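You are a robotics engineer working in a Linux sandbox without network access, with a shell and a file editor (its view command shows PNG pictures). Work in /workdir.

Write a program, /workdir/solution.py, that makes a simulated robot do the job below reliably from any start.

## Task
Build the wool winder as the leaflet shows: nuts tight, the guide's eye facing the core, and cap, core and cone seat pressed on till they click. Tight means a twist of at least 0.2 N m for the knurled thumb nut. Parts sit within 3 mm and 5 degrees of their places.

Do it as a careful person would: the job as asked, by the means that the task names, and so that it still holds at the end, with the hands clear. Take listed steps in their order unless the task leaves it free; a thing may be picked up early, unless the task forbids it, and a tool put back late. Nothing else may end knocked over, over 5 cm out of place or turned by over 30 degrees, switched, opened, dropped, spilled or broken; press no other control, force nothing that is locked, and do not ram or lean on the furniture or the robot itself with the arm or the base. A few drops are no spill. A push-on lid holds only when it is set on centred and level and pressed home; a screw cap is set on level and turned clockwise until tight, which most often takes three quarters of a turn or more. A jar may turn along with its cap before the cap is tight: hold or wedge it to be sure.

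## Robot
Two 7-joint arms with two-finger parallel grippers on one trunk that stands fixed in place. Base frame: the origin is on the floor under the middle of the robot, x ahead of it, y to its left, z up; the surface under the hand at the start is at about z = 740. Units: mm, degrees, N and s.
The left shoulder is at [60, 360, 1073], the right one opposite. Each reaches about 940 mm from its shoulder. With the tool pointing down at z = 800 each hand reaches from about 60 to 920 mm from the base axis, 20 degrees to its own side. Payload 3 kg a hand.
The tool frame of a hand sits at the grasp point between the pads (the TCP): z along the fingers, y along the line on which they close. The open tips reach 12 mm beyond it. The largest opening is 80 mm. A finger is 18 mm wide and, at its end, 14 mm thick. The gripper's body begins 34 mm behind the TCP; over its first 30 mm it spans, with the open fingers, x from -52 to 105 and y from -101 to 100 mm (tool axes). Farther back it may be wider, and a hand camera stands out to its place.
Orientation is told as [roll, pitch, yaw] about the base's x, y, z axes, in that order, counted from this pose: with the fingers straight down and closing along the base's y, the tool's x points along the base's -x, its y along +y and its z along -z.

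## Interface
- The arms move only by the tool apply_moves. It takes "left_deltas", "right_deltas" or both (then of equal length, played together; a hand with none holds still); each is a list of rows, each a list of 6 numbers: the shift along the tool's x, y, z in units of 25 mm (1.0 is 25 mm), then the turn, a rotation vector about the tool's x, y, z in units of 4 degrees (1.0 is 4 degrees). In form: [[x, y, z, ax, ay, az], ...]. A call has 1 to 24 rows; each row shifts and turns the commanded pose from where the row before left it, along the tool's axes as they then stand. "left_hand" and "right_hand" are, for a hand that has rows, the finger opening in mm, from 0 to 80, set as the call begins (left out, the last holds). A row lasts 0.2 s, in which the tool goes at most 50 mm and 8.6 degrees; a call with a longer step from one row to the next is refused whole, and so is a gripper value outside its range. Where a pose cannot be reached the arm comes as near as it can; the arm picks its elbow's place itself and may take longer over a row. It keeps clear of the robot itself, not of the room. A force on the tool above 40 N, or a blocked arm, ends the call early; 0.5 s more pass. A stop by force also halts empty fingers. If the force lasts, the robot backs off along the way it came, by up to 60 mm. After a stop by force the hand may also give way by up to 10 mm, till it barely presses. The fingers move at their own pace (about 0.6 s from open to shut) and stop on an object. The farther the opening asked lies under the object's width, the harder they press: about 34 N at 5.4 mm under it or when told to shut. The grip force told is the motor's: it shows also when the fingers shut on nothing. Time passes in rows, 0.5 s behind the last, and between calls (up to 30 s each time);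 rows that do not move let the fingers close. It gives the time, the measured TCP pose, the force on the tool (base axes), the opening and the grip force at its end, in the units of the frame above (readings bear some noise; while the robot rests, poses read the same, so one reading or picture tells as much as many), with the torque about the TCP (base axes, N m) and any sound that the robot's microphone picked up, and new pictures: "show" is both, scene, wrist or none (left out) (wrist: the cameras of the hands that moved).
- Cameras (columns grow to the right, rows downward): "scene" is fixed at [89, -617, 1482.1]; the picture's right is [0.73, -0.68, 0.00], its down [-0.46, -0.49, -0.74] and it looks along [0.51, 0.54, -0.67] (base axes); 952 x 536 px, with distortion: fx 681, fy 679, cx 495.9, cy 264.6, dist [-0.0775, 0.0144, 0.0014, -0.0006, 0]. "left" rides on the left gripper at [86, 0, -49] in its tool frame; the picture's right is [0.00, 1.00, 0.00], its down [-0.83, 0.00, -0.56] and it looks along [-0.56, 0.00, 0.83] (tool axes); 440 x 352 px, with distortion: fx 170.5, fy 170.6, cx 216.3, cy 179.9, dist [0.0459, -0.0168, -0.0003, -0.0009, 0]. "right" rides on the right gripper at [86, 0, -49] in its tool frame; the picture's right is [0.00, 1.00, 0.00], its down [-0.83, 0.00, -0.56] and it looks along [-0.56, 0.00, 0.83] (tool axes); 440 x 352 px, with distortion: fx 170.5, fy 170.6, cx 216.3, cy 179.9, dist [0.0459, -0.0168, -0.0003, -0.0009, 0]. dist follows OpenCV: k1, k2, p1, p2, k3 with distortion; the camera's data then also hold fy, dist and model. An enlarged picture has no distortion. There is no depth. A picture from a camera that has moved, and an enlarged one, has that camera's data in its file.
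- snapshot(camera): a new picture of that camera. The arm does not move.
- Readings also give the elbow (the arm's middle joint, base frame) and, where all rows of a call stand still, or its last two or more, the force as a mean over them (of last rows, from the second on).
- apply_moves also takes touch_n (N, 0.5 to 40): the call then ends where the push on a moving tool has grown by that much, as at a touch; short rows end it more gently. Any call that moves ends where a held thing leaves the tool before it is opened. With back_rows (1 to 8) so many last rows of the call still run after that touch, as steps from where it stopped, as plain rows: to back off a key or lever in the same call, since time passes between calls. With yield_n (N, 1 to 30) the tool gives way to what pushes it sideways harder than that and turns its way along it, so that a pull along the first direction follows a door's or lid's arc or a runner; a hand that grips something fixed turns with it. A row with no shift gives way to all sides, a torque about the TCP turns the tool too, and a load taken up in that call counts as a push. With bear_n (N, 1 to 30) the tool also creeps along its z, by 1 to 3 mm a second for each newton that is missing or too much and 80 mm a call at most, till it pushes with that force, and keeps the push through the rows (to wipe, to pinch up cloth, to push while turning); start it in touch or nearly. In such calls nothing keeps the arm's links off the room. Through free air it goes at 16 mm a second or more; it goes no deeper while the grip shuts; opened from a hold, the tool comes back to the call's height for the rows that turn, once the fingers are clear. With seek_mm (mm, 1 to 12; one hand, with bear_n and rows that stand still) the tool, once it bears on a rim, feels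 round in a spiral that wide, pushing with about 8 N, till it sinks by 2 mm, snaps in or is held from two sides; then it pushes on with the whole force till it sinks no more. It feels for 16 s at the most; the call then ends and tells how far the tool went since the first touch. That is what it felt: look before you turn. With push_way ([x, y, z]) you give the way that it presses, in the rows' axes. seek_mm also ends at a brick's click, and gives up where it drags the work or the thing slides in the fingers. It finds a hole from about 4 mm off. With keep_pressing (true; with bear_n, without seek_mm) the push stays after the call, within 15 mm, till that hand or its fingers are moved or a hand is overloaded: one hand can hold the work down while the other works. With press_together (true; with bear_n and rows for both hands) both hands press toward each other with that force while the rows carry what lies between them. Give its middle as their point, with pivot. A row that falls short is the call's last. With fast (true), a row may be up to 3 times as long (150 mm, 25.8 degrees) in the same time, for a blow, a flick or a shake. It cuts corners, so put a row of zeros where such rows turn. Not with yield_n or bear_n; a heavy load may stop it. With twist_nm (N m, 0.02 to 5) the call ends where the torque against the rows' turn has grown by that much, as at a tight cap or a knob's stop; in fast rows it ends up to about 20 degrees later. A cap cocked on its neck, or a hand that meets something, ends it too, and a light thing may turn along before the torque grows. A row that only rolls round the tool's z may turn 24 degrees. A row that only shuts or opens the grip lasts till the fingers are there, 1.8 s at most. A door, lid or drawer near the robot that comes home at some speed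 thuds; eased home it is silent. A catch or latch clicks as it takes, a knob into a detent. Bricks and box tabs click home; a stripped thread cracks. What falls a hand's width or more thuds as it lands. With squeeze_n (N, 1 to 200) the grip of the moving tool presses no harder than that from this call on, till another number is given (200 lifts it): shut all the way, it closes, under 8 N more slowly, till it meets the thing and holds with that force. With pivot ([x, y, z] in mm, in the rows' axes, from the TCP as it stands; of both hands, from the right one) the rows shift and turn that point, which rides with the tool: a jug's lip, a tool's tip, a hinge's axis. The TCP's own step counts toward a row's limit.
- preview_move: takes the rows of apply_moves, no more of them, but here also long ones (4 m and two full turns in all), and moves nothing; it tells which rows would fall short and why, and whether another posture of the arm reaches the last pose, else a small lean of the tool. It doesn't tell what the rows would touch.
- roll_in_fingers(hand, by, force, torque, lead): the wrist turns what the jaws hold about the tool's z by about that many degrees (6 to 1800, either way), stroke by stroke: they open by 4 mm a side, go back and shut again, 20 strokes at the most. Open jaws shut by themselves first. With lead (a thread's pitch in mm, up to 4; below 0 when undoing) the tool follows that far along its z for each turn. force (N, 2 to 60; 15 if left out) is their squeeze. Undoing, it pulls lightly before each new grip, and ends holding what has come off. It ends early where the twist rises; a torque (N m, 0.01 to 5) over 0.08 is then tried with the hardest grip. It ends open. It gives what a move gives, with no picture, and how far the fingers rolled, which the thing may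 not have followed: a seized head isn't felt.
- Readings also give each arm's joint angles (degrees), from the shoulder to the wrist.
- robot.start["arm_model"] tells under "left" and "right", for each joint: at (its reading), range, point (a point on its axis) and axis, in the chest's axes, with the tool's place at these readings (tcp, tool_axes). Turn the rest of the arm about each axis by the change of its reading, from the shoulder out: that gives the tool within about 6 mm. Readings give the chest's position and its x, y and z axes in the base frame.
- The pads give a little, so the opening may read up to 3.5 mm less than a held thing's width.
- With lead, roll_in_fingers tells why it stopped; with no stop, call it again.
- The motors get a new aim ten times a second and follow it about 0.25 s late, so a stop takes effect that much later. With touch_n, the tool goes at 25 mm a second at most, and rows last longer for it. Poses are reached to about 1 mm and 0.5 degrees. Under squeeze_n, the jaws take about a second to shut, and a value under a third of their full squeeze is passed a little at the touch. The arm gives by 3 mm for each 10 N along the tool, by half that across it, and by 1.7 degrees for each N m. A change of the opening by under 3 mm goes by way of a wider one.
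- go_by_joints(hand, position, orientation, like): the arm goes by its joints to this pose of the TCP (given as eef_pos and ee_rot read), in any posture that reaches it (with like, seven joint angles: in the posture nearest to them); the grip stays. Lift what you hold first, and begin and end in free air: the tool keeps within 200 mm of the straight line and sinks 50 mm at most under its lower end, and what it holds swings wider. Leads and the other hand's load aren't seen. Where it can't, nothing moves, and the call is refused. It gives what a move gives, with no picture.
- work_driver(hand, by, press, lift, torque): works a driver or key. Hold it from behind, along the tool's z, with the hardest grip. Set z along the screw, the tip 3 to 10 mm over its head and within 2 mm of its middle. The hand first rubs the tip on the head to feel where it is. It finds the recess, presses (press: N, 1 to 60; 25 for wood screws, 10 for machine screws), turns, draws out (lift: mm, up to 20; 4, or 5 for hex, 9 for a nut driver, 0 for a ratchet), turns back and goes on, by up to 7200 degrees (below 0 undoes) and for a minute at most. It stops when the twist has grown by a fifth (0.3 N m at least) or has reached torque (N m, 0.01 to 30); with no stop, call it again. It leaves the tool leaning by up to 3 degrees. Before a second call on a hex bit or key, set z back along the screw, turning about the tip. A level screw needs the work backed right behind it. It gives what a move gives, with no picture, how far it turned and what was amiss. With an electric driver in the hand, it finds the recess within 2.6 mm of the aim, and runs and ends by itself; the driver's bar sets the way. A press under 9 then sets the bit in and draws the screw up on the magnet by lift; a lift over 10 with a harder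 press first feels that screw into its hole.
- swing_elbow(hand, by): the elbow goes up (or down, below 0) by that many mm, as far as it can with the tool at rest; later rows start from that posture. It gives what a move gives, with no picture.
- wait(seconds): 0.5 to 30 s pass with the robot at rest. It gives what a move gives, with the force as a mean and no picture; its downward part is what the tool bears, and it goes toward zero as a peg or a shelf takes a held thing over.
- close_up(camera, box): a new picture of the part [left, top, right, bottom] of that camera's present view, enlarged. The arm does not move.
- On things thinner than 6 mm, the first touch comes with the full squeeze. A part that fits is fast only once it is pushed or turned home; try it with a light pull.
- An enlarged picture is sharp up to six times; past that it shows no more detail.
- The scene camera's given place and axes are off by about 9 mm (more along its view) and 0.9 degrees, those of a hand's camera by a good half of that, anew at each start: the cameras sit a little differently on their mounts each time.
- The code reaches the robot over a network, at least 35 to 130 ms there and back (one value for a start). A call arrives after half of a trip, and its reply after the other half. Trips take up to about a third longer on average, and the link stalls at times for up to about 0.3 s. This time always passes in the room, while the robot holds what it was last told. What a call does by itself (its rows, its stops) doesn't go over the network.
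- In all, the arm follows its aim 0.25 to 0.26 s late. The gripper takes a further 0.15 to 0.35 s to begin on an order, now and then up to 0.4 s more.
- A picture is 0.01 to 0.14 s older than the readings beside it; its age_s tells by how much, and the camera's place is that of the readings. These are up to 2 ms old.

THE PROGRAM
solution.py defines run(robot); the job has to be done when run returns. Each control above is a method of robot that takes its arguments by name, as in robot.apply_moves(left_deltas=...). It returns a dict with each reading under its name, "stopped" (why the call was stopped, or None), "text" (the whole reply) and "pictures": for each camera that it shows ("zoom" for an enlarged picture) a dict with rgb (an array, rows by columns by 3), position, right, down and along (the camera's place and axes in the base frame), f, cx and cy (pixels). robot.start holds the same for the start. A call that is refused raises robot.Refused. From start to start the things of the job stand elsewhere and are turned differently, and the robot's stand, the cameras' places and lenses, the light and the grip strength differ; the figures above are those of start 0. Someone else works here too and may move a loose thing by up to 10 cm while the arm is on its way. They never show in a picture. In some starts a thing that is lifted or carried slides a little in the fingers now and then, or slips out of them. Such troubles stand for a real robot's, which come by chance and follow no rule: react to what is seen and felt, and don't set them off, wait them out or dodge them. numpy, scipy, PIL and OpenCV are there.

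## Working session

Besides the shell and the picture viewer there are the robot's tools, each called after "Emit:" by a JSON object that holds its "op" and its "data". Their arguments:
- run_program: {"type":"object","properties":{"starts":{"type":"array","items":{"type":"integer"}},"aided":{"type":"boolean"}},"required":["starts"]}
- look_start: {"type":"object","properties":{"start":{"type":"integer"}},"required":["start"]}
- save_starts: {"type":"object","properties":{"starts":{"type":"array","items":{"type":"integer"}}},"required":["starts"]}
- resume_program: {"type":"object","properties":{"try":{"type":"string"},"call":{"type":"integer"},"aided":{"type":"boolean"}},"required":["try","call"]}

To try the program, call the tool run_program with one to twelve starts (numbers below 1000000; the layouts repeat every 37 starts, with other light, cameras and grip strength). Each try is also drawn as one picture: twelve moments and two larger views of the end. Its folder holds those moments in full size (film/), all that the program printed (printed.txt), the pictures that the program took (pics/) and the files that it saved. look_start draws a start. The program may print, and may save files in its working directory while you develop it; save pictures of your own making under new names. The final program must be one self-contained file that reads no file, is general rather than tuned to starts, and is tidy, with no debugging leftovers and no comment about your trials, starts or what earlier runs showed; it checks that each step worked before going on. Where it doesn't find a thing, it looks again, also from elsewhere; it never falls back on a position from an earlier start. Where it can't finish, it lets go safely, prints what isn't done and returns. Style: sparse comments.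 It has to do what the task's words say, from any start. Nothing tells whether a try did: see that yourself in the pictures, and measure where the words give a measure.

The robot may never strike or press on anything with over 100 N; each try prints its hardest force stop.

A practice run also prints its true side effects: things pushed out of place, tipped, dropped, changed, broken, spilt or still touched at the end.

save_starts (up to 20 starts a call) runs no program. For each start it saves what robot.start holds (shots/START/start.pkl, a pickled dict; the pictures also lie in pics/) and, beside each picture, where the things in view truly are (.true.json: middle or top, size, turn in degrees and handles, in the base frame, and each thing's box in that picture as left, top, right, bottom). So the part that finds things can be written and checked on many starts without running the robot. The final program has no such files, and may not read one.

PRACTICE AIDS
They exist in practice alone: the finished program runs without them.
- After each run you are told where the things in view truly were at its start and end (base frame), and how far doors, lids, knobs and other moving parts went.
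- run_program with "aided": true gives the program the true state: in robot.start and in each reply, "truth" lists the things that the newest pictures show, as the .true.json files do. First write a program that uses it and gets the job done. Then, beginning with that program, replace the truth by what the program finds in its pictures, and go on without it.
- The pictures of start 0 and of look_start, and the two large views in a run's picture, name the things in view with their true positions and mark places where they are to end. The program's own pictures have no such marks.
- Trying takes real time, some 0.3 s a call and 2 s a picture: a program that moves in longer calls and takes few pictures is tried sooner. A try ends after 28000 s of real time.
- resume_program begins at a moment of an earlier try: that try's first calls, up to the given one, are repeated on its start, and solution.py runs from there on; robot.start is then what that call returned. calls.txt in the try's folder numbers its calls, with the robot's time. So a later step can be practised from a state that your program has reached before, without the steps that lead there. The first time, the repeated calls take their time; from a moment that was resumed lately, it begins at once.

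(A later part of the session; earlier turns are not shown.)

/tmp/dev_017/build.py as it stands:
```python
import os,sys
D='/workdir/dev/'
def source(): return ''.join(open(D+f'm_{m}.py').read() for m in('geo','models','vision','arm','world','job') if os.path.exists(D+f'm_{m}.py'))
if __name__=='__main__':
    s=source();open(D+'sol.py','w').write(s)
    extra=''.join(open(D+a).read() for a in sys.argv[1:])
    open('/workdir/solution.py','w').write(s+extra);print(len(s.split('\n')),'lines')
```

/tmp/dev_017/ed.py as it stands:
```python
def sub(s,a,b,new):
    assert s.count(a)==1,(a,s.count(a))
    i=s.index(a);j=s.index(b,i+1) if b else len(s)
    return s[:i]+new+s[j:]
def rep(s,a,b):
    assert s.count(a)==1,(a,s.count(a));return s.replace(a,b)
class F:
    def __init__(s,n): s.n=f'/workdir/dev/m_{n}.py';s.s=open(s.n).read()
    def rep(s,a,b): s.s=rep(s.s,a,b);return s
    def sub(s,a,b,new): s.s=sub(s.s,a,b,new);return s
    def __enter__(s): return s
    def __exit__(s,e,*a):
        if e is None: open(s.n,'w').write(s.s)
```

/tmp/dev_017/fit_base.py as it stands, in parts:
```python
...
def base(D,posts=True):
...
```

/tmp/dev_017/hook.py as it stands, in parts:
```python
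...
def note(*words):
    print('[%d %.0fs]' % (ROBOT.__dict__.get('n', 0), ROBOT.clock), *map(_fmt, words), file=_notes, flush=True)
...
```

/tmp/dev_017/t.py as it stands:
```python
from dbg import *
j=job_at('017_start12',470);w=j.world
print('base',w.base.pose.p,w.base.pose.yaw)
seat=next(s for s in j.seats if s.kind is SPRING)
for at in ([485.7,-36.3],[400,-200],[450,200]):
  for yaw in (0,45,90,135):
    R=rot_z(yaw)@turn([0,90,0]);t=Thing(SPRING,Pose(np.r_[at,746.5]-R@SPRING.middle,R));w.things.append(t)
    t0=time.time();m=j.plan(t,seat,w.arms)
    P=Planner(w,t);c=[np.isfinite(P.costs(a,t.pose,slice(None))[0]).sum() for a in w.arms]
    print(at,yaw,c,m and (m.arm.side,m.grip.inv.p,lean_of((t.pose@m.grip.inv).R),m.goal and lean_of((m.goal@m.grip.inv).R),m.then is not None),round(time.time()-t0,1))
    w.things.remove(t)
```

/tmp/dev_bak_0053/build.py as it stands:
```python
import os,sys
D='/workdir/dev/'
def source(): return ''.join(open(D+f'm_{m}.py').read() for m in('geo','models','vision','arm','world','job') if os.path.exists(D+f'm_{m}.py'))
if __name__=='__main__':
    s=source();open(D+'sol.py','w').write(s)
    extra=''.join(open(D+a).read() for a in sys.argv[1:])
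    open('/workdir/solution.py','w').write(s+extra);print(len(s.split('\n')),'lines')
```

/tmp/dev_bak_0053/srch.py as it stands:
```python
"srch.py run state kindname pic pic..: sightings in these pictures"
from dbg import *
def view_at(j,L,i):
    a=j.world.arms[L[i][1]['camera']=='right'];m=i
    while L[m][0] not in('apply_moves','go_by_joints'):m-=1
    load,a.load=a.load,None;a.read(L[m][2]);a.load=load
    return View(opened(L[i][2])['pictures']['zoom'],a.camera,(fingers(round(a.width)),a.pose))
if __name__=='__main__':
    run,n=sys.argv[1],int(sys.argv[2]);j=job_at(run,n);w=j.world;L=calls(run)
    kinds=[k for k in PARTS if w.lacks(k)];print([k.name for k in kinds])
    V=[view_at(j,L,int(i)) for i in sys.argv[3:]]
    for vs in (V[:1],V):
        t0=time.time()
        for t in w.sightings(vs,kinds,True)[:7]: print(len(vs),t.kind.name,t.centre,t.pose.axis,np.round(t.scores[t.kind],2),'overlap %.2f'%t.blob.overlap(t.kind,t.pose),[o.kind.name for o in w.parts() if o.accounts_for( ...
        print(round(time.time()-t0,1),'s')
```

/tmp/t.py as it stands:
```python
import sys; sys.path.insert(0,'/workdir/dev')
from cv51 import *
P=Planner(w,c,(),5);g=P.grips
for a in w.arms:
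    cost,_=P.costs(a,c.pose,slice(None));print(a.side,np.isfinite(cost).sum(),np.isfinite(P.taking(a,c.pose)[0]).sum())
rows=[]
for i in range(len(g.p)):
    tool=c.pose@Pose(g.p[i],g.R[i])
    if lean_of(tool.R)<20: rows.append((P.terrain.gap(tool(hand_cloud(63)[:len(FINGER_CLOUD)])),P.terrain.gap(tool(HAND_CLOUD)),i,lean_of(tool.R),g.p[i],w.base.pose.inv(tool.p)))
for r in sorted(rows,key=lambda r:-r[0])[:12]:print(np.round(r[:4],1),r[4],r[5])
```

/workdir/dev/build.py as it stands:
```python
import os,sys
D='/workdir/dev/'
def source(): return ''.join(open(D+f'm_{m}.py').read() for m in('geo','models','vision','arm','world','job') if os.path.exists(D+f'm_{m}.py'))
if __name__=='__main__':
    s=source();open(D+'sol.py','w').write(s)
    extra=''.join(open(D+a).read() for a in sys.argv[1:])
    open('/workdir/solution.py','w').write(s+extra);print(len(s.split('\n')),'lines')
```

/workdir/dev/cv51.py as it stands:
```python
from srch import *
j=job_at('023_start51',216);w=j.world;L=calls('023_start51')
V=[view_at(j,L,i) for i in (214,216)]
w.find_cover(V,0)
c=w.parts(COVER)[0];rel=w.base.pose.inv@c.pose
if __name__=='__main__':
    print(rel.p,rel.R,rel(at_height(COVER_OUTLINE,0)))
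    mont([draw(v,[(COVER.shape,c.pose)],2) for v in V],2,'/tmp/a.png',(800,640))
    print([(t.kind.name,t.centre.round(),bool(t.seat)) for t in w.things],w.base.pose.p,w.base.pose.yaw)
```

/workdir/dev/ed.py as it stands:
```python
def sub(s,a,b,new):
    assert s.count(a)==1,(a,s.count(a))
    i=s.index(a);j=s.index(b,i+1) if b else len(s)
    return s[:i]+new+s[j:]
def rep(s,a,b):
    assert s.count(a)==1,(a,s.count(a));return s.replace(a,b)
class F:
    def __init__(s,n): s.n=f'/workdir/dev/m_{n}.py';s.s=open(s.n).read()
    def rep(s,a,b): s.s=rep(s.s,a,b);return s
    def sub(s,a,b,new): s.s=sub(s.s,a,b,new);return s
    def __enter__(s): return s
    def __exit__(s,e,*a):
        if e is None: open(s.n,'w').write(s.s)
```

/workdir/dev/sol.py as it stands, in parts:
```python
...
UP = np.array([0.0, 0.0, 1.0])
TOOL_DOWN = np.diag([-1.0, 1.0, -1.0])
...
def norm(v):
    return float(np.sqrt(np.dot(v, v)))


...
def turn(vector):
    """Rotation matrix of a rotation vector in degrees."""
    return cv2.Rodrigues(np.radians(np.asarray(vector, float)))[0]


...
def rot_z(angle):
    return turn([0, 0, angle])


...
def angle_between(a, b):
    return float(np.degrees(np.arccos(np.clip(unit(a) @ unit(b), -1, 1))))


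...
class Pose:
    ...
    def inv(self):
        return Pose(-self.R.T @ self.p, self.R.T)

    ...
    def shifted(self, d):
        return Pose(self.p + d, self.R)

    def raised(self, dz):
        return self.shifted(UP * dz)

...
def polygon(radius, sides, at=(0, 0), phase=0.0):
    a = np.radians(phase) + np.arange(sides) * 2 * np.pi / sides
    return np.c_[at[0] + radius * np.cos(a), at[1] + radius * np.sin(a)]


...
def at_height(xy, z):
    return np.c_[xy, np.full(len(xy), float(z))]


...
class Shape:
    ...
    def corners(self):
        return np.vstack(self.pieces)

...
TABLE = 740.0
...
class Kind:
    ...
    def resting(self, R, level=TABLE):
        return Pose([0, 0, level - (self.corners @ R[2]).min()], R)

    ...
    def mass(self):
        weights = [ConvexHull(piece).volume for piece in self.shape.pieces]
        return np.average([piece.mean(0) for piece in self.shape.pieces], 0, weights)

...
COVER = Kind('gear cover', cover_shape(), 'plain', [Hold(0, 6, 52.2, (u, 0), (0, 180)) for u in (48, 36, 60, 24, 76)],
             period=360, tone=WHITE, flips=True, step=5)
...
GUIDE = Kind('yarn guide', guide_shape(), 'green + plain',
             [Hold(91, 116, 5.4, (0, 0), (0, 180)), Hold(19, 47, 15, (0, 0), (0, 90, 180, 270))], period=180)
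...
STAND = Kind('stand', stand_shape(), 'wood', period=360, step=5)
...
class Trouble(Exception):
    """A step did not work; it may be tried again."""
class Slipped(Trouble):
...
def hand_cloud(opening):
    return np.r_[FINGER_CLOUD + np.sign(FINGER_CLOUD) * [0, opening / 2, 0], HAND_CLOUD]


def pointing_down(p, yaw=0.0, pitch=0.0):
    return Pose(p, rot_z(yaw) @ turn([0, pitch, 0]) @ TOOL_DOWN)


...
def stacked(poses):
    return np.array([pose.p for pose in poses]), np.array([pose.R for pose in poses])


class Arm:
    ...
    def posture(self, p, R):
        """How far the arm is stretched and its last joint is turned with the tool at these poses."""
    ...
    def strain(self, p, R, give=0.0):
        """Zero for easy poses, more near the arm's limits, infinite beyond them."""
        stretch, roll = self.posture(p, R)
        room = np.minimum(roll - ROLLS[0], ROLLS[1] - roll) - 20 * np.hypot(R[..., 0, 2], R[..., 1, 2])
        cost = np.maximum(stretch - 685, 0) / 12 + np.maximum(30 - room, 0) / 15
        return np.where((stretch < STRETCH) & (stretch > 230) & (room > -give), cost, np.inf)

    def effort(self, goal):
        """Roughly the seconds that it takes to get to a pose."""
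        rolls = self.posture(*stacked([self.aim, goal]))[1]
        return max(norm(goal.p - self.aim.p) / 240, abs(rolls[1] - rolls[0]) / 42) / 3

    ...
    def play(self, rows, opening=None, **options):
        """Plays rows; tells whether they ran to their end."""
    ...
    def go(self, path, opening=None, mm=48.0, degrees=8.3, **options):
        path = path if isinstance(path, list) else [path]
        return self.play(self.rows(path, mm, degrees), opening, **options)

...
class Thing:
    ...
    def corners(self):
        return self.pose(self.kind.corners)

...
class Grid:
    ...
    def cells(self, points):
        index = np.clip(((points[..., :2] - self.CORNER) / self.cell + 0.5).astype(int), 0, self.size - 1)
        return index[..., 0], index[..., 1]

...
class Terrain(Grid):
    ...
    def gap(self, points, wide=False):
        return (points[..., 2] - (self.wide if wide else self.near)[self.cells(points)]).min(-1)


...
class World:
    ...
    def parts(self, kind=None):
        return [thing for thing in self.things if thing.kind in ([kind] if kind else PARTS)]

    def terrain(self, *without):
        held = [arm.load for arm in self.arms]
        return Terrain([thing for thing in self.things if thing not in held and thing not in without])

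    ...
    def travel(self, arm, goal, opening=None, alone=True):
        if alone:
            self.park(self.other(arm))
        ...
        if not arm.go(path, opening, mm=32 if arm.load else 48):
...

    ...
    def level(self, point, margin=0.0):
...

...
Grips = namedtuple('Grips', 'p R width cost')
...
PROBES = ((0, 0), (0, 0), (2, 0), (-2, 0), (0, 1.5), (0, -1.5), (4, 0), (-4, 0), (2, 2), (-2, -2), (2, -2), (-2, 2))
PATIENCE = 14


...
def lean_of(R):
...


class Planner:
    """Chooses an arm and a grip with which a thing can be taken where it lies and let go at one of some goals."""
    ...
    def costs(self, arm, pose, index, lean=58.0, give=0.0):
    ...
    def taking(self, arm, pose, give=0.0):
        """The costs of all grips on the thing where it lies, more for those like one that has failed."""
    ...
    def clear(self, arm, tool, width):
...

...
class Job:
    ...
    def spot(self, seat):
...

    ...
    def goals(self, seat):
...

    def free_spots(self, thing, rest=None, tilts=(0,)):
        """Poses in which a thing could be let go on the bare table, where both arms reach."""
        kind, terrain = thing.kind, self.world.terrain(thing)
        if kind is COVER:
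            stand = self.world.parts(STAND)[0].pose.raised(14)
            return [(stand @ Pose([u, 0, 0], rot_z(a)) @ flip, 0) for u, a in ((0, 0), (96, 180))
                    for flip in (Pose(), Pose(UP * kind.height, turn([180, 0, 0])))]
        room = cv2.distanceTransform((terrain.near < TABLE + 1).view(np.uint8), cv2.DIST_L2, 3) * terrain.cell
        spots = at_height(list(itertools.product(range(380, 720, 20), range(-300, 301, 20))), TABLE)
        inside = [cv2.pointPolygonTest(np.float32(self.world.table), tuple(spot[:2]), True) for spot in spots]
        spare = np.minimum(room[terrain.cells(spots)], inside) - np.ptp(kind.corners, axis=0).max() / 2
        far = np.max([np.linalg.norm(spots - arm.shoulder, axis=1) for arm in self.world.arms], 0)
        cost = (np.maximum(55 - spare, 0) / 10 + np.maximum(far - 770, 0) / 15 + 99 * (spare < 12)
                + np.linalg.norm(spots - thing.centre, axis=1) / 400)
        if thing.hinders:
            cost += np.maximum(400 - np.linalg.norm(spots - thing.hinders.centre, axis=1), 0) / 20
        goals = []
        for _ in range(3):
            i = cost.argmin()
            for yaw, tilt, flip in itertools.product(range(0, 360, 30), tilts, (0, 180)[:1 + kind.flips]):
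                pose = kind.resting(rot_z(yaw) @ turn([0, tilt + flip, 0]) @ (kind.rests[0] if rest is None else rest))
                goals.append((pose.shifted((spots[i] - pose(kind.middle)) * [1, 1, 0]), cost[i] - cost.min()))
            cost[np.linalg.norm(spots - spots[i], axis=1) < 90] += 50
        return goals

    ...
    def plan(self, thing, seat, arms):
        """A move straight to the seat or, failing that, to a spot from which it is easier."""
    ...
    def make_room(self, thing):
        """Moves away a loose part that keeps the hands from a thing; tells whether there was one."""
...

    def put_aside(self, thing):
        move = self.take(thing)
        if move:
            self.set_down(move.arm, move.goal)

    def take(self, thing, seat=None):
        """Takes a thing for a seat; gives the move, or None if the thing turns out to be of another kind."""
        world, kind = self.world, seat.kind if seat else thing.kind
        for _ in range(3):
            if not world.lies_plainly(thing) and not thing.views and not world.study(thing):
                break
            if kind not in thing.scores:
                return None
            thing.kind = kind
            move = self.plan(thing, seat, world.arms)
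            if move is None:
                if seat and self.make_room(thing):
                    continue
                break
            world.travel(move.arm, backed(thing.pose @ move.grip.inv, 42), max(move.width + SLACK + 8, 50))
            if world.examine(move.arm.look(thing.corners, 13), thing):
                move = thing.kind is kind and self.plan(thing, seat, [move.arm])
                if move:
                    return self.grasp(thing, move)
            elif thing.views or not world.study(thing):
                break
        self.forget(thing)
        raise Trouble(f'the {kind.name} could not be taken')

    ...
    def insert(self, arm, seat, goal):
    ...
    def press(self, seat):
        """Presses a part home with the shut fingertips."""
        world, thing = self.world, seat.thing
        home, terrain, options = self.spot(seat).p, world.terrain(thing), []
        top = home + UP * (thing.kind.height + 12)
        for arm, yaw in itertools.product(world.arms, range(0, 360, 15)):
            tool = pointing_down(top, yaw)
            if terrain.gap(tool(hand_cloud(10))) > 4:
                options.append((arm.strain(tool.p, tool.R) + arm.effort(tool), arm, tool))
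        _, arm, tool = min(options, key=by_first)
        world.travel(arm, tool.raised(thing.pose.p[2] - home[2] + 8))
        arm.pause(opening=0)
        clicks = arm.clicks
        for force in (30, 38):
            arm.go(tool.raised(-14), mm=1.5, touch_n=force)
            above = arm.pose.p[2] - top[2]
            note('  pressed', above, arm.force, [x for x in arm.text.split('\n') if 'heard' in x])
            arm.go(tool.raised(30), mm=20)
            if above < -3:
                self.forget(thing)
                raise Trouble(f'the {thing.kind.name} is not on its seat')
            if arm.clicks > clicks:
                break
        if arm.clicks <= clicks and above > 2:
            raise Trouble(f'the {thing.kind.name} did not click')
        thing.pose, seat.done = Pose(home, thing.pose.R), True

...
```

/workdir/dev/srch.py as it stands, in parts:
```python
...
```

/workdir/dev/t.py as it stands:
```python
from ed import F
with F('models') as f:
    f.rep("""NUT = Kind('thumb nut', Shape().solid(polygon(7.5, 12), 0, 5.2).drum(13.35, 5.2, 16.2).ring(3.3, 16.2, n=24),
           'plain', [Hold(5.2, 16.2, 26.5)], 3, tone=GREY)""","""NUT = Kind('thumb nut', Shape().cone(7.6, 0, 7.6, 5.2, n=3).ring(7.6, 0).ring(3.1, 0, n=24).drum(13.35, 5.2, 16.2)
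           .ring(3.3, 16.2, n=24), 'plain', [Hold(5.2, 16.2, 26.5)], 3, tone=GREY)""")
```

```bash
cd /workdir/dev; export OMP_NUM_THREADS=1 OPENBLAS_NUM_THREADS=1
cat > /tmp/e.py <<'EOF'
import sys; sys.path.insert(0,'/workdir/dev')
from ed import F
with F('job') as f:
    f.sub('    rows = []\n    for u, skew','\n\n@functools.lru_cache','''    rows, (_, half, middle) = [], COVER.corners.max(0) - COVER.middle
    for u, skew, lean, depth, end in itertools.product(range(-48, 145, 4), np.arange(-27.5, 28, 5), (-8, 0, 8),
                                                       (1.5, 2.5, 3.5), (0, 180)):
        R = turn([skew, 0, 0]) @ turn([0, lean, 0]) @ rot_z(end) @ TOOL_DOWN
        edge = abs(np.array([0, half, np.copysign(middle, skew)]) @ R[:, 2])
        if 2 * edge + depth < 20:
            cost = abs(u - COVER.mass[0]) / 50 + abs(skew) / 20 + 3.5 - depth
            rows.append(([u, 0, middle] + R[:, 2] * (edge + depth - 12), R, 51.0, cost))
    return Grips(*map(np.array, zip(*rows)))
''')
EOF
python /tmp/e.py; python build.py hook.py; python /tmp/t.py
```

```text
2261 lines
cover [0.16, 0.87, 0.19] [633.9   56.06 768.08] [-0.5  -0.03  0.86]
left 9 9
right 9 9
[   1.9   10.6 8106.     7.7] [132.     1.26   6.03] [128.25 -33.4   31.41]
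[   1.9   10.6 8107.     7.7] [132.     1.26   6.03] [128.25 -33.4   31.41]
[   1.9   11.3 7926.     7.7] [128.     1.26   6.03] [124.25 -33.61  31.41]
[   1.9   11.3 7927.     7.7] [128.     1.26   6.03] [124.25 -33.61  31.41]
[   0.9    9.6 8108.     7.7] [132.     0.87   5.11] [128.24 -33.26  30.42]
[   0.9    9.6 8109.     7.7] [132.     0.87   5.11] [128.24 -33.26  30.42]
[   0.9   10.3 7928.     7.7] [128.     0.87   5.11] [124.24 -33.48  30.42]
[   0.9   10.3 7929.     7.7] [128.     0.87   5.11] [124.24 -33.48  30.42]
[   0.9    7.1 8112.    11.1] [132.47   1.27   6.07] [128.71 -33.38  31.45]
[   0.9    7.1 8113.    11.1] [132.47   1.27   6.07] [128.71 -33.38  31.45]
[   0.9    7.1 7932.    11.1] [128.47   1.27   6.07] [124.72 -33.59  31.45]
[   0.9    7.1 7933.    11.1] [128.47   1.27   6.07] [124.72 -33.59  31.45]
```

```bash
cd /workdir/dev; export OMP_NUM_THREADS=1 OPENBLAS_NUM_THREADS=1
cat > /tmp/t.py <<'EOF'
import sys; sys.path.insert(0,'/workdir/dev')
from cv51 import *
t0=time.time()
def show(m):
    if not m: return print(None)
    tool=c.pose@m.grip.inv;print(m.arm.side,m.grip.inv.p,'lean',lean_of(tool.R),'skew',angle_between(tool.axis,-c.pose.axis),m.arm.posture(tool.p,tool.R),m.goal.p)
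    print(w.terrain(c).gap(tool(hand_cloud(63))))
show(j.plan(c,j.seats[5],w.arms));print(time.time()-t0)
# other resting poses
b=w.base.pose
for name,tilt,v,z in (('edge of base',13,-98,6+3),('back side',-35,52,15+3),('back 45',-45,45,19+3),('20',20,-50,12+9+3),('38',38,-40,12+16+3),('flat on table',0,-130,3)):
    c.pose=b@Pose([48,v,z],turn([tilt,0,0]))@Pose(-COVER.middle);c.pose=c.pose.raised(w.level(min(c.corners,key=lambda p:p[2]))-c.corners[:,2].min())
    t0=time.time();print(name,end=' ');show(j.plan(c,j.seats[5],w.arms));print(time.time()-t0)
EOF
python /tmp/t.py
```

```text
cover [0.16, 0.87, 0.19] [633.9   56.06 768.08] [-0.5  -0.03  0.86]
None
3.1598868370056152
edge of base None
0.6148860454559326
back side None
0.5035510063171387
back 45 None
0.3939700126647949
20 None
0.5650367736816406
38 None
0.5503432750701904
flat on table None
0.54886794090271
```

```bash
cd /workdir/dev; export OMP_NUM_THREADS=1 OPENBLAS_NUM_THREADS=1
cat > /tmp/t2.py <<'EOF'
import sys; sys.path.insert(0,'/workdir/dev')
from cv51 import *
b=w.base.pose
def dbg(tw):
    P=Planner(w,c,(),tw)
    for a in w.arms:
        cost=P.taking(a,c.pose)[0];idx=np.flatnonzero(np.isfinite(cost));print(a.side,len(idx),[np.isfinite(P.costs(a,g,idx)[0]).sum() for g,_ in j.free_spots(c)+j.goals(j.seats[5])],sum(P.clear(a,c.pose@Pose(P.grips.p[i],P.grips.R[i]),P.grips.width[i]) for i in idx[:50]))
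dbg(5)
c.pose=b@Pose([48,-130,3])@Pose(-COVER.middle);print(c.centre,c.corners.min(0),[a.load for a in w.arms])
dbg(0);dbg(5)
print(j.plan(c,j.seats[5],w.arms))
EOF
python /tmp/t2.py
```

```text
cover [0.16, 0.87, 0.19] [633.9   56.06 768.08] [-0.5  -0.03  0.86]
left 9 [np.int64(0), np.int64(0), np.int64(0), np.int64(0), np.int64(2), np.int64(0)] 4
right 9 [np.int64(0), np.int64(0), np.int64(0), np.int64(0), np.int64(9), np.int64(0)] 4
[541.44  52.39 742.95] [515.25 -65.98 739.93] [None, None]
left 0 [np.int64(0), np.int64(0), np.int64(0), np.int64(0), np.int64(0), np.int64(0)] 0
right 0 [np.int64(0), np.int64(0), np.int64(0), np.int64(0), np.int64(0), np.int64(0)] 0
left 0 [np.int64(0), np.int64(0), np.int64(0), np.int64(0), np.int64(0), np.int64(0)] 0
right 0 [np.int64(0), np.int64(0), np.int64(0), np.int64(0), np.int64(0), np.int64(0)] 0
None
```

```bash
cd /workdir/dev; export OMP_NUM_THREADS=1 OPENBLAS_NUM_THREADS=1
cat > /tmp/e.py <<'EOF'
import sys; sys.path.insert(0,'/workdir/dev')
from ed import F
with F('job') as f:
    f.rep('''            return [(stand @ Pose([u, 0, 0], rot_z(a)) @ flip, 0) for u, a in ((0, 0), (96, 180))
                    for flip in (Pose(), Pose(UP * kind.height, turn([180, 0, 0])))]
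''','''            return [(stand @ Pose([u + shift, 0, 0], rot_z(a)) @ flip, abs(shift) / 15)
                    for u, a in ((0, 0), (96, 180)) for shift in (0, -26, 26)
                    for flip in (Pose(), Pose(UP * kind.height, turn([180, 0, 0])))]
''')
    f.rep('''    def put_aside(self, thing):''','''    def drag(self, thing):
        """Draws a thing that no grip fits toward the open, with the shut fingertips on its top."""
        world, terrain, body = self.world, self.world.terrain(thing), thing.pose(thing.kind.cloud)
        ground = [heights[terrain.cells(body + shift * share)] for shift in DRAGS
                  for heights, share in ((terrain.near, 0.3), (terrain.near, 0.6), (terrain.near, 1), (terrain.wide, 1))]
        crowding = (np.reshape(ground, (len(DRAGS), 4, -1)) > body[:, 2] + 1).mean((1, 2))
        outward = np.linalg.norm(thing.centre + DRAGS - [500, 0, TABLE], axis=1)
        shift = DRAGS[(crowding + outward / 4000).argmin()]
        top = thing.pose(thing.kind.mass)
        top[2] = body[np.linalg.norm((body - top)[:, :2], axis=1) < 15, 2].max() + 12
        arm, tool = self.fingertips(terrain, [top, top + shift / 2, top + shift], 0)
        note('drag', thing.kind.name, arm.side, top, shift, crowding.min())
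        world.travel(arm, tool.raised(12), 0)
        if not arm.go(tool.raised(-5), mm=2, touch_n=4):
            arm.go(arm.pose.shifted(shift), mm=5, bear_n=6)
            thing.pose = thing.pose.shifted(shift)
        arm.go(arm.pose.raised(40), mm=20)

    def fingertips(self, terrain, points, gap):
        """An arm and its upright pose at the first of these points, such that the shut hand clears all of them."""
        options = []
        for arm, yaw in itertools.product(self.world.arms, range(0, 360, 15)):
            tools = [pointing_down(point, yaw) for point in points]
            cost = arm.strain(*stacked(tools)).max() + arm.effort(tools[0])
            if np.isfinite(cost) and all(terrain.gap(tool(hand_cloud(2 * gap))) > gap for tool in tools):
                options.append((cost, arm, tools[0]))
        if not options:
            raise Trouble('no fingertip can get there')
        return min(options, key=by_first)[1:]

    def put_aside(self, thing):''')
    f.rep('''        home, terrain, options = self.spot(seat).p, world.terrain(thing), []
        top = home + UP * (thing.kind.height + 12)
        for arm, yaw in itertools.product(world.arms, range(0, 360, 15)):
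            tool = pointing_down(top, yaw)
            if terrain.gap(tool(hand_cloud(10))) > 4:
                options.append((arm.strain(tool.p, tool.R) + arm.effort(tool), arm, tool))
        _, arm, tool = min(options, key=by_first)
''','''        home = self.spot(seat).p
        top = home + UP * (thing.kind.height + 12)
        arm, tool = self.fingertips(world.terrain(thing), [top], 4)
''')
    f.rep('''                if seat and self.make_room(thing):
                    continue
                break
''','''                if seat and self.make_room(thing):
                    continue
                if self.tries > 1 and world.level(thing.centre) != TABLE + 7 and np.ptp(thing.corners[:, 2]) < 60:
                    with contextlib.suppress(Trouble):
                        self.drag(thing)
                break
''')
    f.rep('''PATIENCE = 14
''','''DRAGS = at_height(polygon(45, 16), 0)
PATIENCE = 14
''')
EOF
python /tmp/e.py; python build.py hook.py; cat > /tmp/t.py <<'EOF'
import sys; sys.path.insert(0,'/workdir/dev')
from cv51 import *
t0=time.time()
def show(m):
    if not m:
        try: j.drag(c)
        except Trouble as e: print(e)
        return
    tool=c.pose@m.grip.inv;print(m.arm.side,m.grip.inv.p,'lean',lean_of(tool.R),'skew',angle_between(tool.axis,-c.pose.axis),m.arm.posture(tool.p,tool.R),m.goal.p,bool(m.seat),w.terrain(c).gap(tool(hand_cloud(63))))
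show(j.plan(c,j.seats[5],w.arms));print(time.time()-t0)
b=w.base.pose
for name,tilt,v,z in (('edge of base',13,-120,6+3),('back side',-35,52,15+3),('back 45',-45,45,19+3),('20',20,-50,12+9+3),('38',38,-40,12+16+3),('flat on table',0,-130,3),('flat on table',0,-160,3)):
    c.pose=b@Pose([48,v,z],turn([tilt,0,0]))@Pose(-COVER.middle);c.pose=c.pose.raised(w.level(min(c.corners,key=lambda p:p[2]))-c.corners[:,2].min())
    t0=time.time();print(name,end=' ');show(j.plan(c,j.seats[5],w.arms));print(round(time.time()-t0,1))
EOF
python /tmp/t.py
```

```text
2292 lines
cover [0.16, 0.87, 0.19] [633.9   56.06 768.08] [-0.5  -0.03  0.86]
drag gear cover left [633.9   56.06 792.13] [-45.   0.   0.] 0.04
3.1002814769744873
edge of base drag gear cover left [551.44  52.39 767.26] [-31.82  31.82   0.  ] 0.0
0.9
back side drag gear cover left [723.44  52.52 782.68] [ -0. -45.   0.] 0.01
0.7
back 45 drag gear cover left [716.44  52.52 790.95] [ 17.22 -41.57   0.  ] 0.01
0.7
20 left [124.     1.47   9.62] lean 7.5058557248266125 skew 12.499999999999972 (np.float64(579.5029629583621), np.float64(-52.27567672135024)) [794.64 239.38 754.09] False 1.228746068942769
0.3
38 drag gear cover left [631.44  52.45 796.39] [-45.   0.   0.] 0.03
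0.9
flat on table drag gear cover left [541.44  52.39 758.02] [-31.82  31.82   0.  ] 0.0
0.9
flat on table left [48.  0. 13.] lean 0.010723904472473341 skew 0.0 (np.float64(471.98895199890615), np.float64(-55.678360729454056)) [671.4  100.48 776.97] True 1.015128680736325
0.1
```

```bash
cd /workdir/dev; export OMP_NUM_THREADS=1 OPENBLAS_NUM_THREADS=1
cat > /tmp/e.py <<'EOF'
import sys; sys.path.insert(0,'/workdir/dev')
from ed import F
with F('job') as f:
    f.sub('''            stand = self.world.parts(STAND)[0].pose.raised(14)
''','        room = cv2','''            stand, goals = self.world.parts(STAND)[0].pose.shifted(UP * 14), []
            for shift, end, flip, tilt in itertools.product((0, -26, 26), (0, 180), (0, 180), (0, -20, 20)):
                pose = kind.resting(rot_z(end) @ turn([flip + tilt, 0, 0]), 0)
                pose = pose.shifted(((kind.middle + [shift, 0, 0]) - pose(kind.middle)) * [1, 1, 0])
                goals.append((stand @ pose, (abs(shift) + abs(tilt)) / 15))
            return goals
''')
    f.rep("pose.shifted(UP * 14), []","pose.raised(14), []")
EOF
python /tmp/e.py; python build.py hook.py; python /tmp/t.py
```

```text
2294 lines
cover [0.16, 0.87, 0.19] [633.9   56.06 768.08] [-0.5  -0.03  0.86]
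left [132.     1.26   6.03] lean 7.726162032412773 skew 22.500000000000004 (np.float64(596.0100934601953), np.float64(-49.46689725811041)) [795.5  309.39 763.01] False 1.9393778565226967
2.360348701477051
edge of base drag gear cover left [551.44  52.39 767.26] [-31.82  31.82   0.  ] 0.0
2.6
back side drag gear cover left [723.44  52.52 782.68] [ -0. -45.   0.] 0.01
1.4
back 45 drag gear cover left [716.44  52.52 790.95] [ 17.22 -41.57   0.  ] 0.01
1.4
20 left [124.     1.06   6.35] lean 2.505866481827842 skew 17.49999999999998 (np.float64(593.3128133234256), np.float64(-54.61195729831422)) [795.5  309.39 763.01] False 1.8298423186827222
0.6
38 drag gear cover left [631.44  52.45 796.39] [-45.   0.   0.] 0.03
2.1
flat on table drag gear cover left [541.44  52.39 758.02] [-31.82  31.82   0.  ] 0.0
2.7
flat on table left [48.  0. 13.] lean 0.010723904472473341 skew 0.0 (np.float64(471.98895199890615), np.float64(-55.678360729454056)) [671.4  100.48 776.97] True 1.015128680736325
0.2
```

```bash
cd /workdir/dev; export OMP_NUM_THREADS=1 OPENBLAS_NUM_THREADS=1
cat > /tmp/e.py <<'EOF'
import sys; sys.path.insert(0,'/workdir/dev')
from ed import F
with F('world') as f:
    f.rep('''    def gap(self, points, wide=False):''','''    def room(self, points, level=TABLE):
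        """How far these points are from whatever stands higher than a level."""
        free = (self.near < level + 1).view(np.uint8)
        return cv2.distanceTransform(free, cv2.DIST_L2, 3)[self.cells(points)] * self.cell

    def gap(self, points, wide=False):''')
with F('job') as f:
    f.rep('''        room = cv2.distanceTransform((terrain.near < TABLE + 1).view(np.uint8), cv2.DIST_L2, 3) * terrain.cell
''','')
    f.rep("np.minimum(room[terrain.cells(spots)], inside)","np.minimum(terrain.room(spots), inside)")
    f.sub('        ground = [heights','        top = thing.pose(thing.kind.mass)','''        ways = body + DRAGS[:, None] * np.array([0.3, 0.6, 1])[:, None, None, None]
        bumps = (terrain.near[terrain.cells(ways)] > ways[..., 2] + 2).mean((0, 2))
        room = np.minimum(terrain.room(ways[-1], body[:, 2].min() + 3), 35).mean(1)
        outward = np.linalg.norm(thing.centre + DRAGS - [500, 0, TABLE], axis=1)
        shift = DRAGS[(200 * bumps - room + outward / 30).argmin()]
''')
    f.rep("shift, crowding.min())","shift)")
EOF
python /tmp/e.py; python build.py hook.py; python /tmp/t.py
```

```text
2298 lines
cover [0.16, 0.87, 0.19] [633.9   56.06 768.08] [-0.5  -0.03  0.86]
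left [132.     1.26   6.03] lean 7.726162032412773 skew 22.500000000000004 (np.float64(596.0100934601953), np.float64(-49.46689725811041)) [795.5  309.39 763.01] False 1.9393778565226967
3.7056338787078857
edge of base drag gear cover left [551.44  52.39 767.26] [-31.82  31.82   0.  ]
2.9
back side drag gear cover left [723.44  52.52 782.68] [45.  0.  0.]
1.8
back 45 drag gear cover left [716.44  52.52 790.95] [45.  0.  0.]
1.1
20 left [124.     1.06   6.35] lean 2.505866481827842 skew 17.49999999999998 (np.float64(593.3128133234256), np.float64(-54.61195729831422)) [795.5  309.39 763.01] False 1.8298423186827222
0.4
38 drag gear cover left [631.44  52.45 796.39] [-45.   0.   0.]
1.5
flat on table drag gear cover left [541.44  52.39 758.02] [-31.82  31.82   0.  ]
1.5
flat on table left [48.  0. 13.] lean 0.010723904472473341 skew 0.0 (np.float64(471.98895199890615), np.float64(-55.678360729454056)) [671.4  100.48 776.97] True 1.015128680736325
0.1
```

```bash
cd /workdir/dev; export OMP_NUM_THREADS=1 OPENBLAS_NUM_THREADS=1
cat > exp4.py <<'EOF'
import os
_start=int(os.getcwd().split('start')[-1])
_DROPS={76:{COVER:(0,-38,0),GUIDE:(0,-90,0)},39:{COVER:(0,-122,-50),GUIDE:(-40,0,0)},41:{COVER:(0,45,0)},42:{COVER:(10,-10,0),GUIDE:(30,-120,0)}}.get(_start,{})
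_MISAIM={41:(3.5,0),37:(-2.5,2)}.get(_start)
_aim=Job.aim
def _dropping(self,arm,seat,goal,check=True):
    global _MISAIM
    goal=_aim(self,arm,seat,goal,check)
    if seat.kind in _DROPS:
        d=_DROPS.pop(seat.kind);w=self.world;thing=arm.load
        w.travel(arm,goal.raised(seat.entry+8-seat.height).shifted(w.base.pose.R@d)@arm.grip.inv);note('DROP',thing.kind.name,thing.centre)
        arm.load=None;arm.play([[0.]*6]*3,min(arm.held_width+25,80));arm.load=thing
        raise Slipped('dropped on purpose')
    if seat.kind is GUIDE and _MISAIM:
        arm.grip=arm.grip.shifted([*_MISAIM,0]);_MISAIM=None;note('MISAIM')
    return goal
Job.aim=_dropping
EOF
python build.py hook.py exp4.py
```

```text
2298 lines
```

Emit:
{"op": "run_program", "data": {"starts": [76,39,41,42,37,45], "aided": true}}

```text
start 76: the program ran to its end; ended at 1849 s after 1245 calls; force stops 0; side effects: none; picture: runs/024_start76/film.png
truly, at the start (base frame, mm): large white gear middle [506.0, 174.0, 762.0], turned 125.0 degrees; yellow gear middle [699.0, 319.0, 751.0], turned 84.0 degrees; small orange gear middle [720.0, 602.0, 762.0], turned 76.0 degrees; black spacer middle [556.0, 61.0, 752.0], turned -111.0 degrees; black spacer middle [473.0, 549.0, 752.0], turned -69.0 degrees; gear cover middle [800.0, 417.0, 757.0], turned -76.0 degrees; red crank middle [720.0, -348.0, 764.0], turned 21.0 degrees; black platter middle [612.0, -175.0, 760.0], turned -10.0 degrees; yarn guide middle [828.0, -289.0, 807.0], turned -7.0 degrees; white tension disc middle [639.0, -270.0, 744.0], turned 96.0 degrees; white tension disc middle [792.0, 129.0, 744.0], turned 78.0 degrees; tension spring middle [735.0, -126.0, 749.0], turned 154.0 degrees;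 black axle cap middle [532.0, -39.0, 748.0], turned -46.0 degrees; teal core middle [817.0, -17.0, 781.0], turned -92.0 degrees; knurled thumb nut middle [606.0, 333.0, 748.0], turned -142.0 degrees; knurled thumb nut middle [767.0, -83.0, 748.0], turned 155.0 degrees
truly, at the end (base frame, mm): large white gear middle [672.0, 200.0, 776.0], turned 133.0 degrees; yellow gear middle [672.0, 140.0, 765.0], turned 76.0 degrees; small orange gear middle [672.0, 104.0, 776.0], turned 46.0 degrees; black spacer middle [672.0, 255.0, 764.0], turned 173.0 degrees; black spacer middle [672.0, 50.0, 764.0], turned -112.0 degrees; gear cover middle [673.0, 152.0, 780.0], turned -90.0 degrees; red crank middle [663.0, 179.0, 826.0], turned 61.0 degrees; black platter middle [612.0, -175.0, 760.0], turned -10.0 degrees; yarn guide middle [828.0, -289.0, 807.0], turned -7.0 degrees; white tension disc middle [639.0, -270.0, 744.0], turned 96.0 degrees; white tension disc middle [792.0, 129.0, 744.0], turned 78.0 degrees; tension spring middle [735.0, -126.0, 749.0], turned 154.0 degrees; black axle cap middle [532.0, -39.0, 748.0], turned -46.0 degrees; teal core middle [817.0, -17.0, 781.0], turned -92.0 degrees; knurled thumb nut middle [606.0, 333.0, 748.0], turned -142.0 degrees; knurled thumb nut middle [672.0, 50.0, 791.0], turned 141.0 degrees
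Stopped: no crank is in sight. Not done: crank, platter, axle cap, core, tension disc, tension disc, tension spring, thumb nut, cone seat, yarn guide
cpu 435 s, clock 1849 s

start 39: the program ran to its end; ended at 1479 s after 821 calls; force stops 0; side effects: none; picture: runs/024_start39/film.png
truly, at the start (base frame, mm): large white gear middle [506.0, 174.0, 762.0], turned 125.0 degrees; yellow gear middle [699.0, 319.0, 751.0], turned 84.0 degrees; small orange gear middle [720.0, 602.0, 762.0], turned 76.0 degrees; black spacer middle [556.0, 61.0, 752.0], turned -111.0 degrees; black spacer middle [473.0, 549.0, 752.0], turned -69.0 degrees; gear cover middle [800.0, 417.0, 757.0], turned -76.0 degrees; red crank middle [720.0, -348.0, 764.0], turned 21.0 degrees; black platter middle [612.0, -175.0, 760.0], turned -10.0 degrees; yarn guide middle [828.0, -289.0, 807.0], turned -7.0 degrees; white tension disc middle [639.0, -270.0, 744.0], turned 96.0 degrees; white tension disc middle [792.0, 129.0, 744.0], turned 78.0 degrees; tension spring middle [735.0, -126.0, 749.0], turned 154.0 degrees; black axle cap middle [532.0, -39.0, 748.0], turned -46.0 degrees; teal core middle [817.0, -17.0, 781.0], turned -92.0 degrees; knurled thumb nut middle [606.0, 333.0, 748.0], turned -142.0 degrees; knurled thumb nut middle [767.0, -83.0, 748.0], turned 155.0 degrees
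truly, at the end (base frame, mm): large white gear middle [672.0, 200.0, 776.0], turned 135.0 degrees; yellow gear middle [672.0, 140.0, 765.0], turned 75.0 degrees; small orange gear middle [672.0, 104.0, 776.0], turned 45.0 degrees; black spacer middle [672.0, 255.0, 764.0], turned 174.0 degrees; black spacer middle [672.0, 50.0, 764.0], turned -113.0 degrees; gear cover middle [672.0, 152.0, 780.0], turned -90.0 degrees; red crank middle [677.0, 220.0, 815.0], turned -105.0 degrees; black platter middle [672.0, 103.0, 806.0], turned 45.0 degrees; yarn guide middle [602.0, 104.0, 811.0], turned 90.0 degrees; white tension disc middle [607.0, 15.0, 777.0], turned 126.0 degrees; white tension disc middle [607.0, 15.0, 768.0], turned 63.0 degrees; tension spring middle [607.0, 15.0, 791.0], turned 166.0 degrees; black axle cap middle [672.0, 200.0, 819.0], turned -16.0 degrees; teal core middle [672.0, 103.0, 848.0], turned -77.0 degrees; knurled thumb nut middle [672.0, 50.0, 791.0], turned 163.0 degrees; knurled thumb nut middle [607.0, 15.0, 808.0], turned 161.0 degrees
cpu 230 s, clock 1480 s

start 41: the program ran to its end; ended at 1019 s after 598 calls; force stops 1, the hardest at 40 N; side effects: none; picture: runs/024_start41/film.png
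truly, at the start (base frame, mm): large white gear middle [644.0, 299.0, 762.0], turned 139.0 degrees; yellow gear middle [449.0, 342.0, 751.0], turned 28.0 degrees; small orange gear middle [474.0, 131.0, 762.0], turned -132.0 degrees; black spacer middle [533.0, 233.0, 752.0], turned 121.0 degrees; black spacer middle [780.0, -27.0, 752.0], turned 81.0 degrees; gear cover middle [766.0, 190.0, 757.0], turned -86.0 degrees; red crank middle [646.0, -485.0, 764.0], turned -45.0 degrees; black platter middle [509.0, -558.0, 760.0], turned 71.0 degrees; yarn guide middle [715.0, -376.0, 807.0], turned -16.0 degrees; white tension disc middle [743.0, -73.0, 744.0], turned -113.0 degrees; white tension disc middle [371.0, -462.0, 744.0], turned -80.0 degrees; tension spring middle [504.0, -387.0, 749.0], turned -39.0 degrees; black axle cap middle [687.0, 6.0, 748.0], turned -41.0 degrees; teal core middle [526.0, -328.0, 781.0], turned -175.0 degrees; knurled thumb nut middle [708.0, -146.0, 748.0], turned -112.0 degrees; knurled thumb nut middle [481.0, -112.0, 748.0], turned -72.0 degrees
truly, at the end (base frame, mm): large white gear middle [622.0, 51.0, 776.0], turned 105.0 degrees; yellow gear middle [622.0, -10.0, 765.0], turned 0.0 degrees; small orange gear middle [622.0, -46.0, 776.0], turned -134.0 degrees; black spacer middle [622.0, -99.0, 764.0], turned 90.0 degrees; black spacer middle [622.0, 105.0, 764.0], turned 110.0 degrees; gear cover middle [622.0, 3.0, 780.0], turned -90.0 degrees; red crank middle [617.0, 70.0, 815.0], turned -75.0 degrees; black platter middle [621.0, -46.0, 806.0], turned 106.0 degrees; yarn guide middle [552.0, -46.0, 811.0], turned 90.0 degrees; white tension disc middle [557.0, -135.0, 768.0], turned -112.0 degrees; white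 tension disc middle [557.0, -135.0, 777.0], turned -34.0 degrees; tension spring middle [558.0, -134.0, 791.0], turned -26.0 degrees; black axle cap middle [622.0, 51.0, 819.0], turned -68.0 degrees; teal core middle [621.0, -46.0, 848.0], turned -145.0 degrees; knurled thumb nut middle [622.0, -100.0, 791.0], turned -133.0 degrees; knurled thumb nut middle [622.0, 105.0, 791.0], turned -69.0 degrees
cpu 68 s, clock 1019 s

start 42: the program ran to its end; ended at 1049 s after 624 calls; force stops 0; side effects: none; picture: runs/024_start42/film.png
truly, at the start (base frame, mm): large white gear middle [403.0, 129.0, 762.0], turned 176.0 degrees; yellow gear middle [416.0, 274.0, 751.0], turned 36.0 degrees; small orange gear middle [579.0, 311.0, 762.0], turned -90.0 degrees; black spacer middle [619.0, 443.0, 752.0], turned 108.0 degrees; black spacer middle [495.0, 394.0, 752.0], turned -128.0 degrees; gear cover middle [774.0, 325.0, 757.0], turned -88.0 degrees; red crank middle [516.0, -260.0, 764.0], turned -28.0 degrees; black platter middle [428.0, -292.0, 760.0], turned 99.0 degrees; yarn guide middle [674.0, -379.0, 807.0], turned -1.0 degrees; white tension disc middle [611.0, -193.0, 744.0], turned -148.0 degrees; white tension disc middle [782.0, -309.0, 744.0], turned -67.0 degrees; tension spring middle [762.0, -44.0, 749.0], turned 2.0 degrees; black axle cap middle [537.0, -181.0, 748.0], turned 1.0 degrees; teal core middle [401.0, -194.0, 781.0], turned 112.0 degrees; knurled thumb nut middle [481.0, 190.0, 748.0], turned 63.0 degrees; knurled thumb nut middle [468.0, 44.0, 748.0], turned 135.0 degrees
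truly, at the end (base frame, mm): large white gear middle [622.0, 150.0, 776.0], turned -165.0 degrees; yellow gear middle [622.0, 90.0, 765.0], turned 16.0 degrees; small orange gear middle [622.0, 54.0, 776.0], turned -104.0 degrees; black spacer middle [622.0, 0.0, 764.0], turned 70.0 degrees; black spacer middle [621.0, 205.0, 764.0], turned -144.0 degrees; gear cover middle [622.0, 103.0, 780.0], turned -90.0 degrees; red crank middle [627.0, 170.0, 815.0], turned -105.0 degrees; black platter middle [622.0, 53.0, 806.0], turned 136.0 degrees; yarn guide middle [552.0, 54.0, 811.0], turned 90.0 degrees; white tension disc middle [557.0, -35.0, 777.0], turned -134.0 degrees; white tension disc middle [557.0, -34.0, 768.0], turned -37.0 degrees; tension spring middle [558.0, -35.0, 791.0], turned 16.0 degrees; black axle cap middle [622.0, 151.0, 819.0], turned 12.0 degrees; teal core middle [622.0, 53.0, 848.0], turned 127.0 degrees; knurled thumb nut middle [557.0, -35.0, 808.0], turned 27.0 degrees; knurled thumb nut middle [622.0, 205.0, 791.0], turned 127.0 degrees
cpu 68 s, clock 1049 s

start 37: the program ran to its end; ended at 1006 s after 616 calls; force stops 0; side effects: none; picture: runs/024_start37/film.png
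truly, at the start (base frame, mm): large white gear middle [430.0, 245.0, 762.0], turned -146.0 degrees; yellow gear middle [503.0, 477.0, 751.0], turned -173.0 degrees; small orange gear middle [550.0, 392.0, 762.0], turned 109.0 degrees; black spacer middle [791.0, 123.0, 752.0], turned 10.0 degrees; black spacer middle [890.0, 300.0, 752.0], turned 110.0 degrees; gear cover middle [706.0, 397.0, 757.0], turned -85.0 degrees; red crank middle [758.0, -74.0, 764.0], turned 139.0 degrees; black platter middle [901.0, -265.0, 760.0], turned 169.0 degrees; yarn guide middle [757.0, -300.0, 807.0], turned 0.0 degrees; white tension disc middle [653.0, -179.0, 744.0], turned 98.0 degrees; white tension disc middle [492.0, -204.0, 744.0], turned 118.0 degrees; tension spring middle [845.0, -305.0, 749.0], turned 80.0 degrees; black axle cap middle [681.0, -278.0, 748.0], turned 93.0 degrees; teal core middle [526.0, -337.0, 781.0], turned -83.0 degrees; knurled thumb nut middle [760.0, 74.0, 748.0], turned -101.0 degrees; knurled thumb nut middle [579.0, 310.0, 748.0], turned 135.0 degrees
truly, at the end (base frame, mm): large white gear middle [622.0, 150.0, 776.0], turned -150.0 degrees; yellow gear middle [622.0, 90.0, 765.0], turned 142.0 degrees; small orange gear middle [622.0, 53.0, 776.0], turned 61.0 degrees; black spacer middle [622.0, 205.0, 764.0], turned -51.0 degrees; black spacer middle [622.0, 0.0, 764.0], turned 80.0 degrees; gear cover middle [623.0, 103.0, 781.0], turned -90.0 degrees; red crank middle [622.0, 171.0, 815.0], turned -91.0 degrees; black platter middle [622.0, 53.0, 806.0], turned -179.0 degrees; yarn guide middle [552.0, 54.0, 811.0], turned -90.0 degrees; white tension disc middle [558.0, -35.0, 768.0], turned 114.0 degrees; white tension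 disc middle [557.0, -35.0, 777.0], turned 133.0 degrees; tension spring middle [557.0, -35.0, 791.0], turned 109.0 degrees; black axle cap middle [622.0, 151.0, 820.0], turned 123.0 degrees; teal core middle [622.0, 53.0, 848.0], turned -53.0 degrees; knurled thumb nut middle [622.0, 0.0, 794.0], turned -127.0 degrees; knurled thumb nut middle [557.0, -35.0, 808.0], turned 68.0 degrees
cpu 79 s, clock 1006 s

start 45: the program ran to its end; ended at 1119 s after 649 calls; force stops 0; side effects: none; picture: runs/024_start45/film.png
truly, at the start (base frame, mm): large white gear middle [537.0, 337.0, 762.0], turned 177.0 degrees; yellow gear middle [509.0, 446.0, 751.0], turned -15.0 degrees; small orange gear middle [668.0, 464.0, 762.0], turned -89.0 degrees; black spacer middle [889.0, 360.0, 752.0], turned -37.0 degrees; black spacer middle [686.0, 329.0, 752.0], turned -151.0 degrees; gear cover middle [762.0, 406.0, 757.0], turned -92.0 degrees; red crank middle [702.0, -197.0, 753.0], turned -47.0 degrees; black platter middle [896.0, -359.0, 760.0], turned 3.0 degrees; yarn guide middle [795.0, -313.0, 807.0], turned 9.0 degrees; white tension disc middle [771.0, -17.0, 744.0], turned 93.0 degrees; white tension disc middle [833.0, -80.0, 744.0], turned -31.0 degrees; tension spring middle [561.0, -169.0, 749.0], turned 5.0 degrees; black axle cap middle [756.0, -91.0, 748.0], turned 57.0 degrees; teal core middle [893.0, -174.0, 781.0], turned -37.0 degrees; knurled thumb nut middle [754.0, 194.0, 748.0], turned 170.0 degrees; knurled thumb nut middle [838.0, 34.0, 748.0], turned 156.0 degrees
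truly, at the end (base frame, mm): large white gear middle [672.0, 150.0, 776.0], turned 165.0 degrees; yellow gear middle [672.0, 90.0, 765.0], turned -45.0 degrees; small orange gear middle [672.0, 54.0, 776.0], turned -133.0 degrees; black spacer middle [672.0, 0.0, 764.0], turned -97.0 degrees; black spacer middle [672.0, 205.0, 764.0], turned -165.0 degrees; gear cover middle [672.0, 102.0, 780.0], turned -90.0 degrees; red crank middle [687.0, 165.0, 815.0], turned -135.0 degrees; black platter middle [672.0, 54.0, 806.0], turned 47.0 degrees; yarn guide middle [602.0, 54.0, 811.0], turned 90.0 degrees; white tension disc middle [607.0, -34.0, 768.0], turned 92.0 degrees; white tension disc middle [607.0, -34.0, 777.0], turned -14.0 degrees; tension spring middle [606.0, -35.0, 791.0], turned 18.0 degrees; black axle cap middle [672.0, 151.0, 819.0], turned 71.0 degrees; teal core middle [672.0, 54.0, 848.0], turned -22.0 degrees; knurled thumb nut middle [672.0, 205.0, 791.0], turned 146.0 degrees; knurled thumb nut middle [672.0, 0.0, 791.0], turned 136.0 degrees
cpu 78 s, clock 1119 s
```

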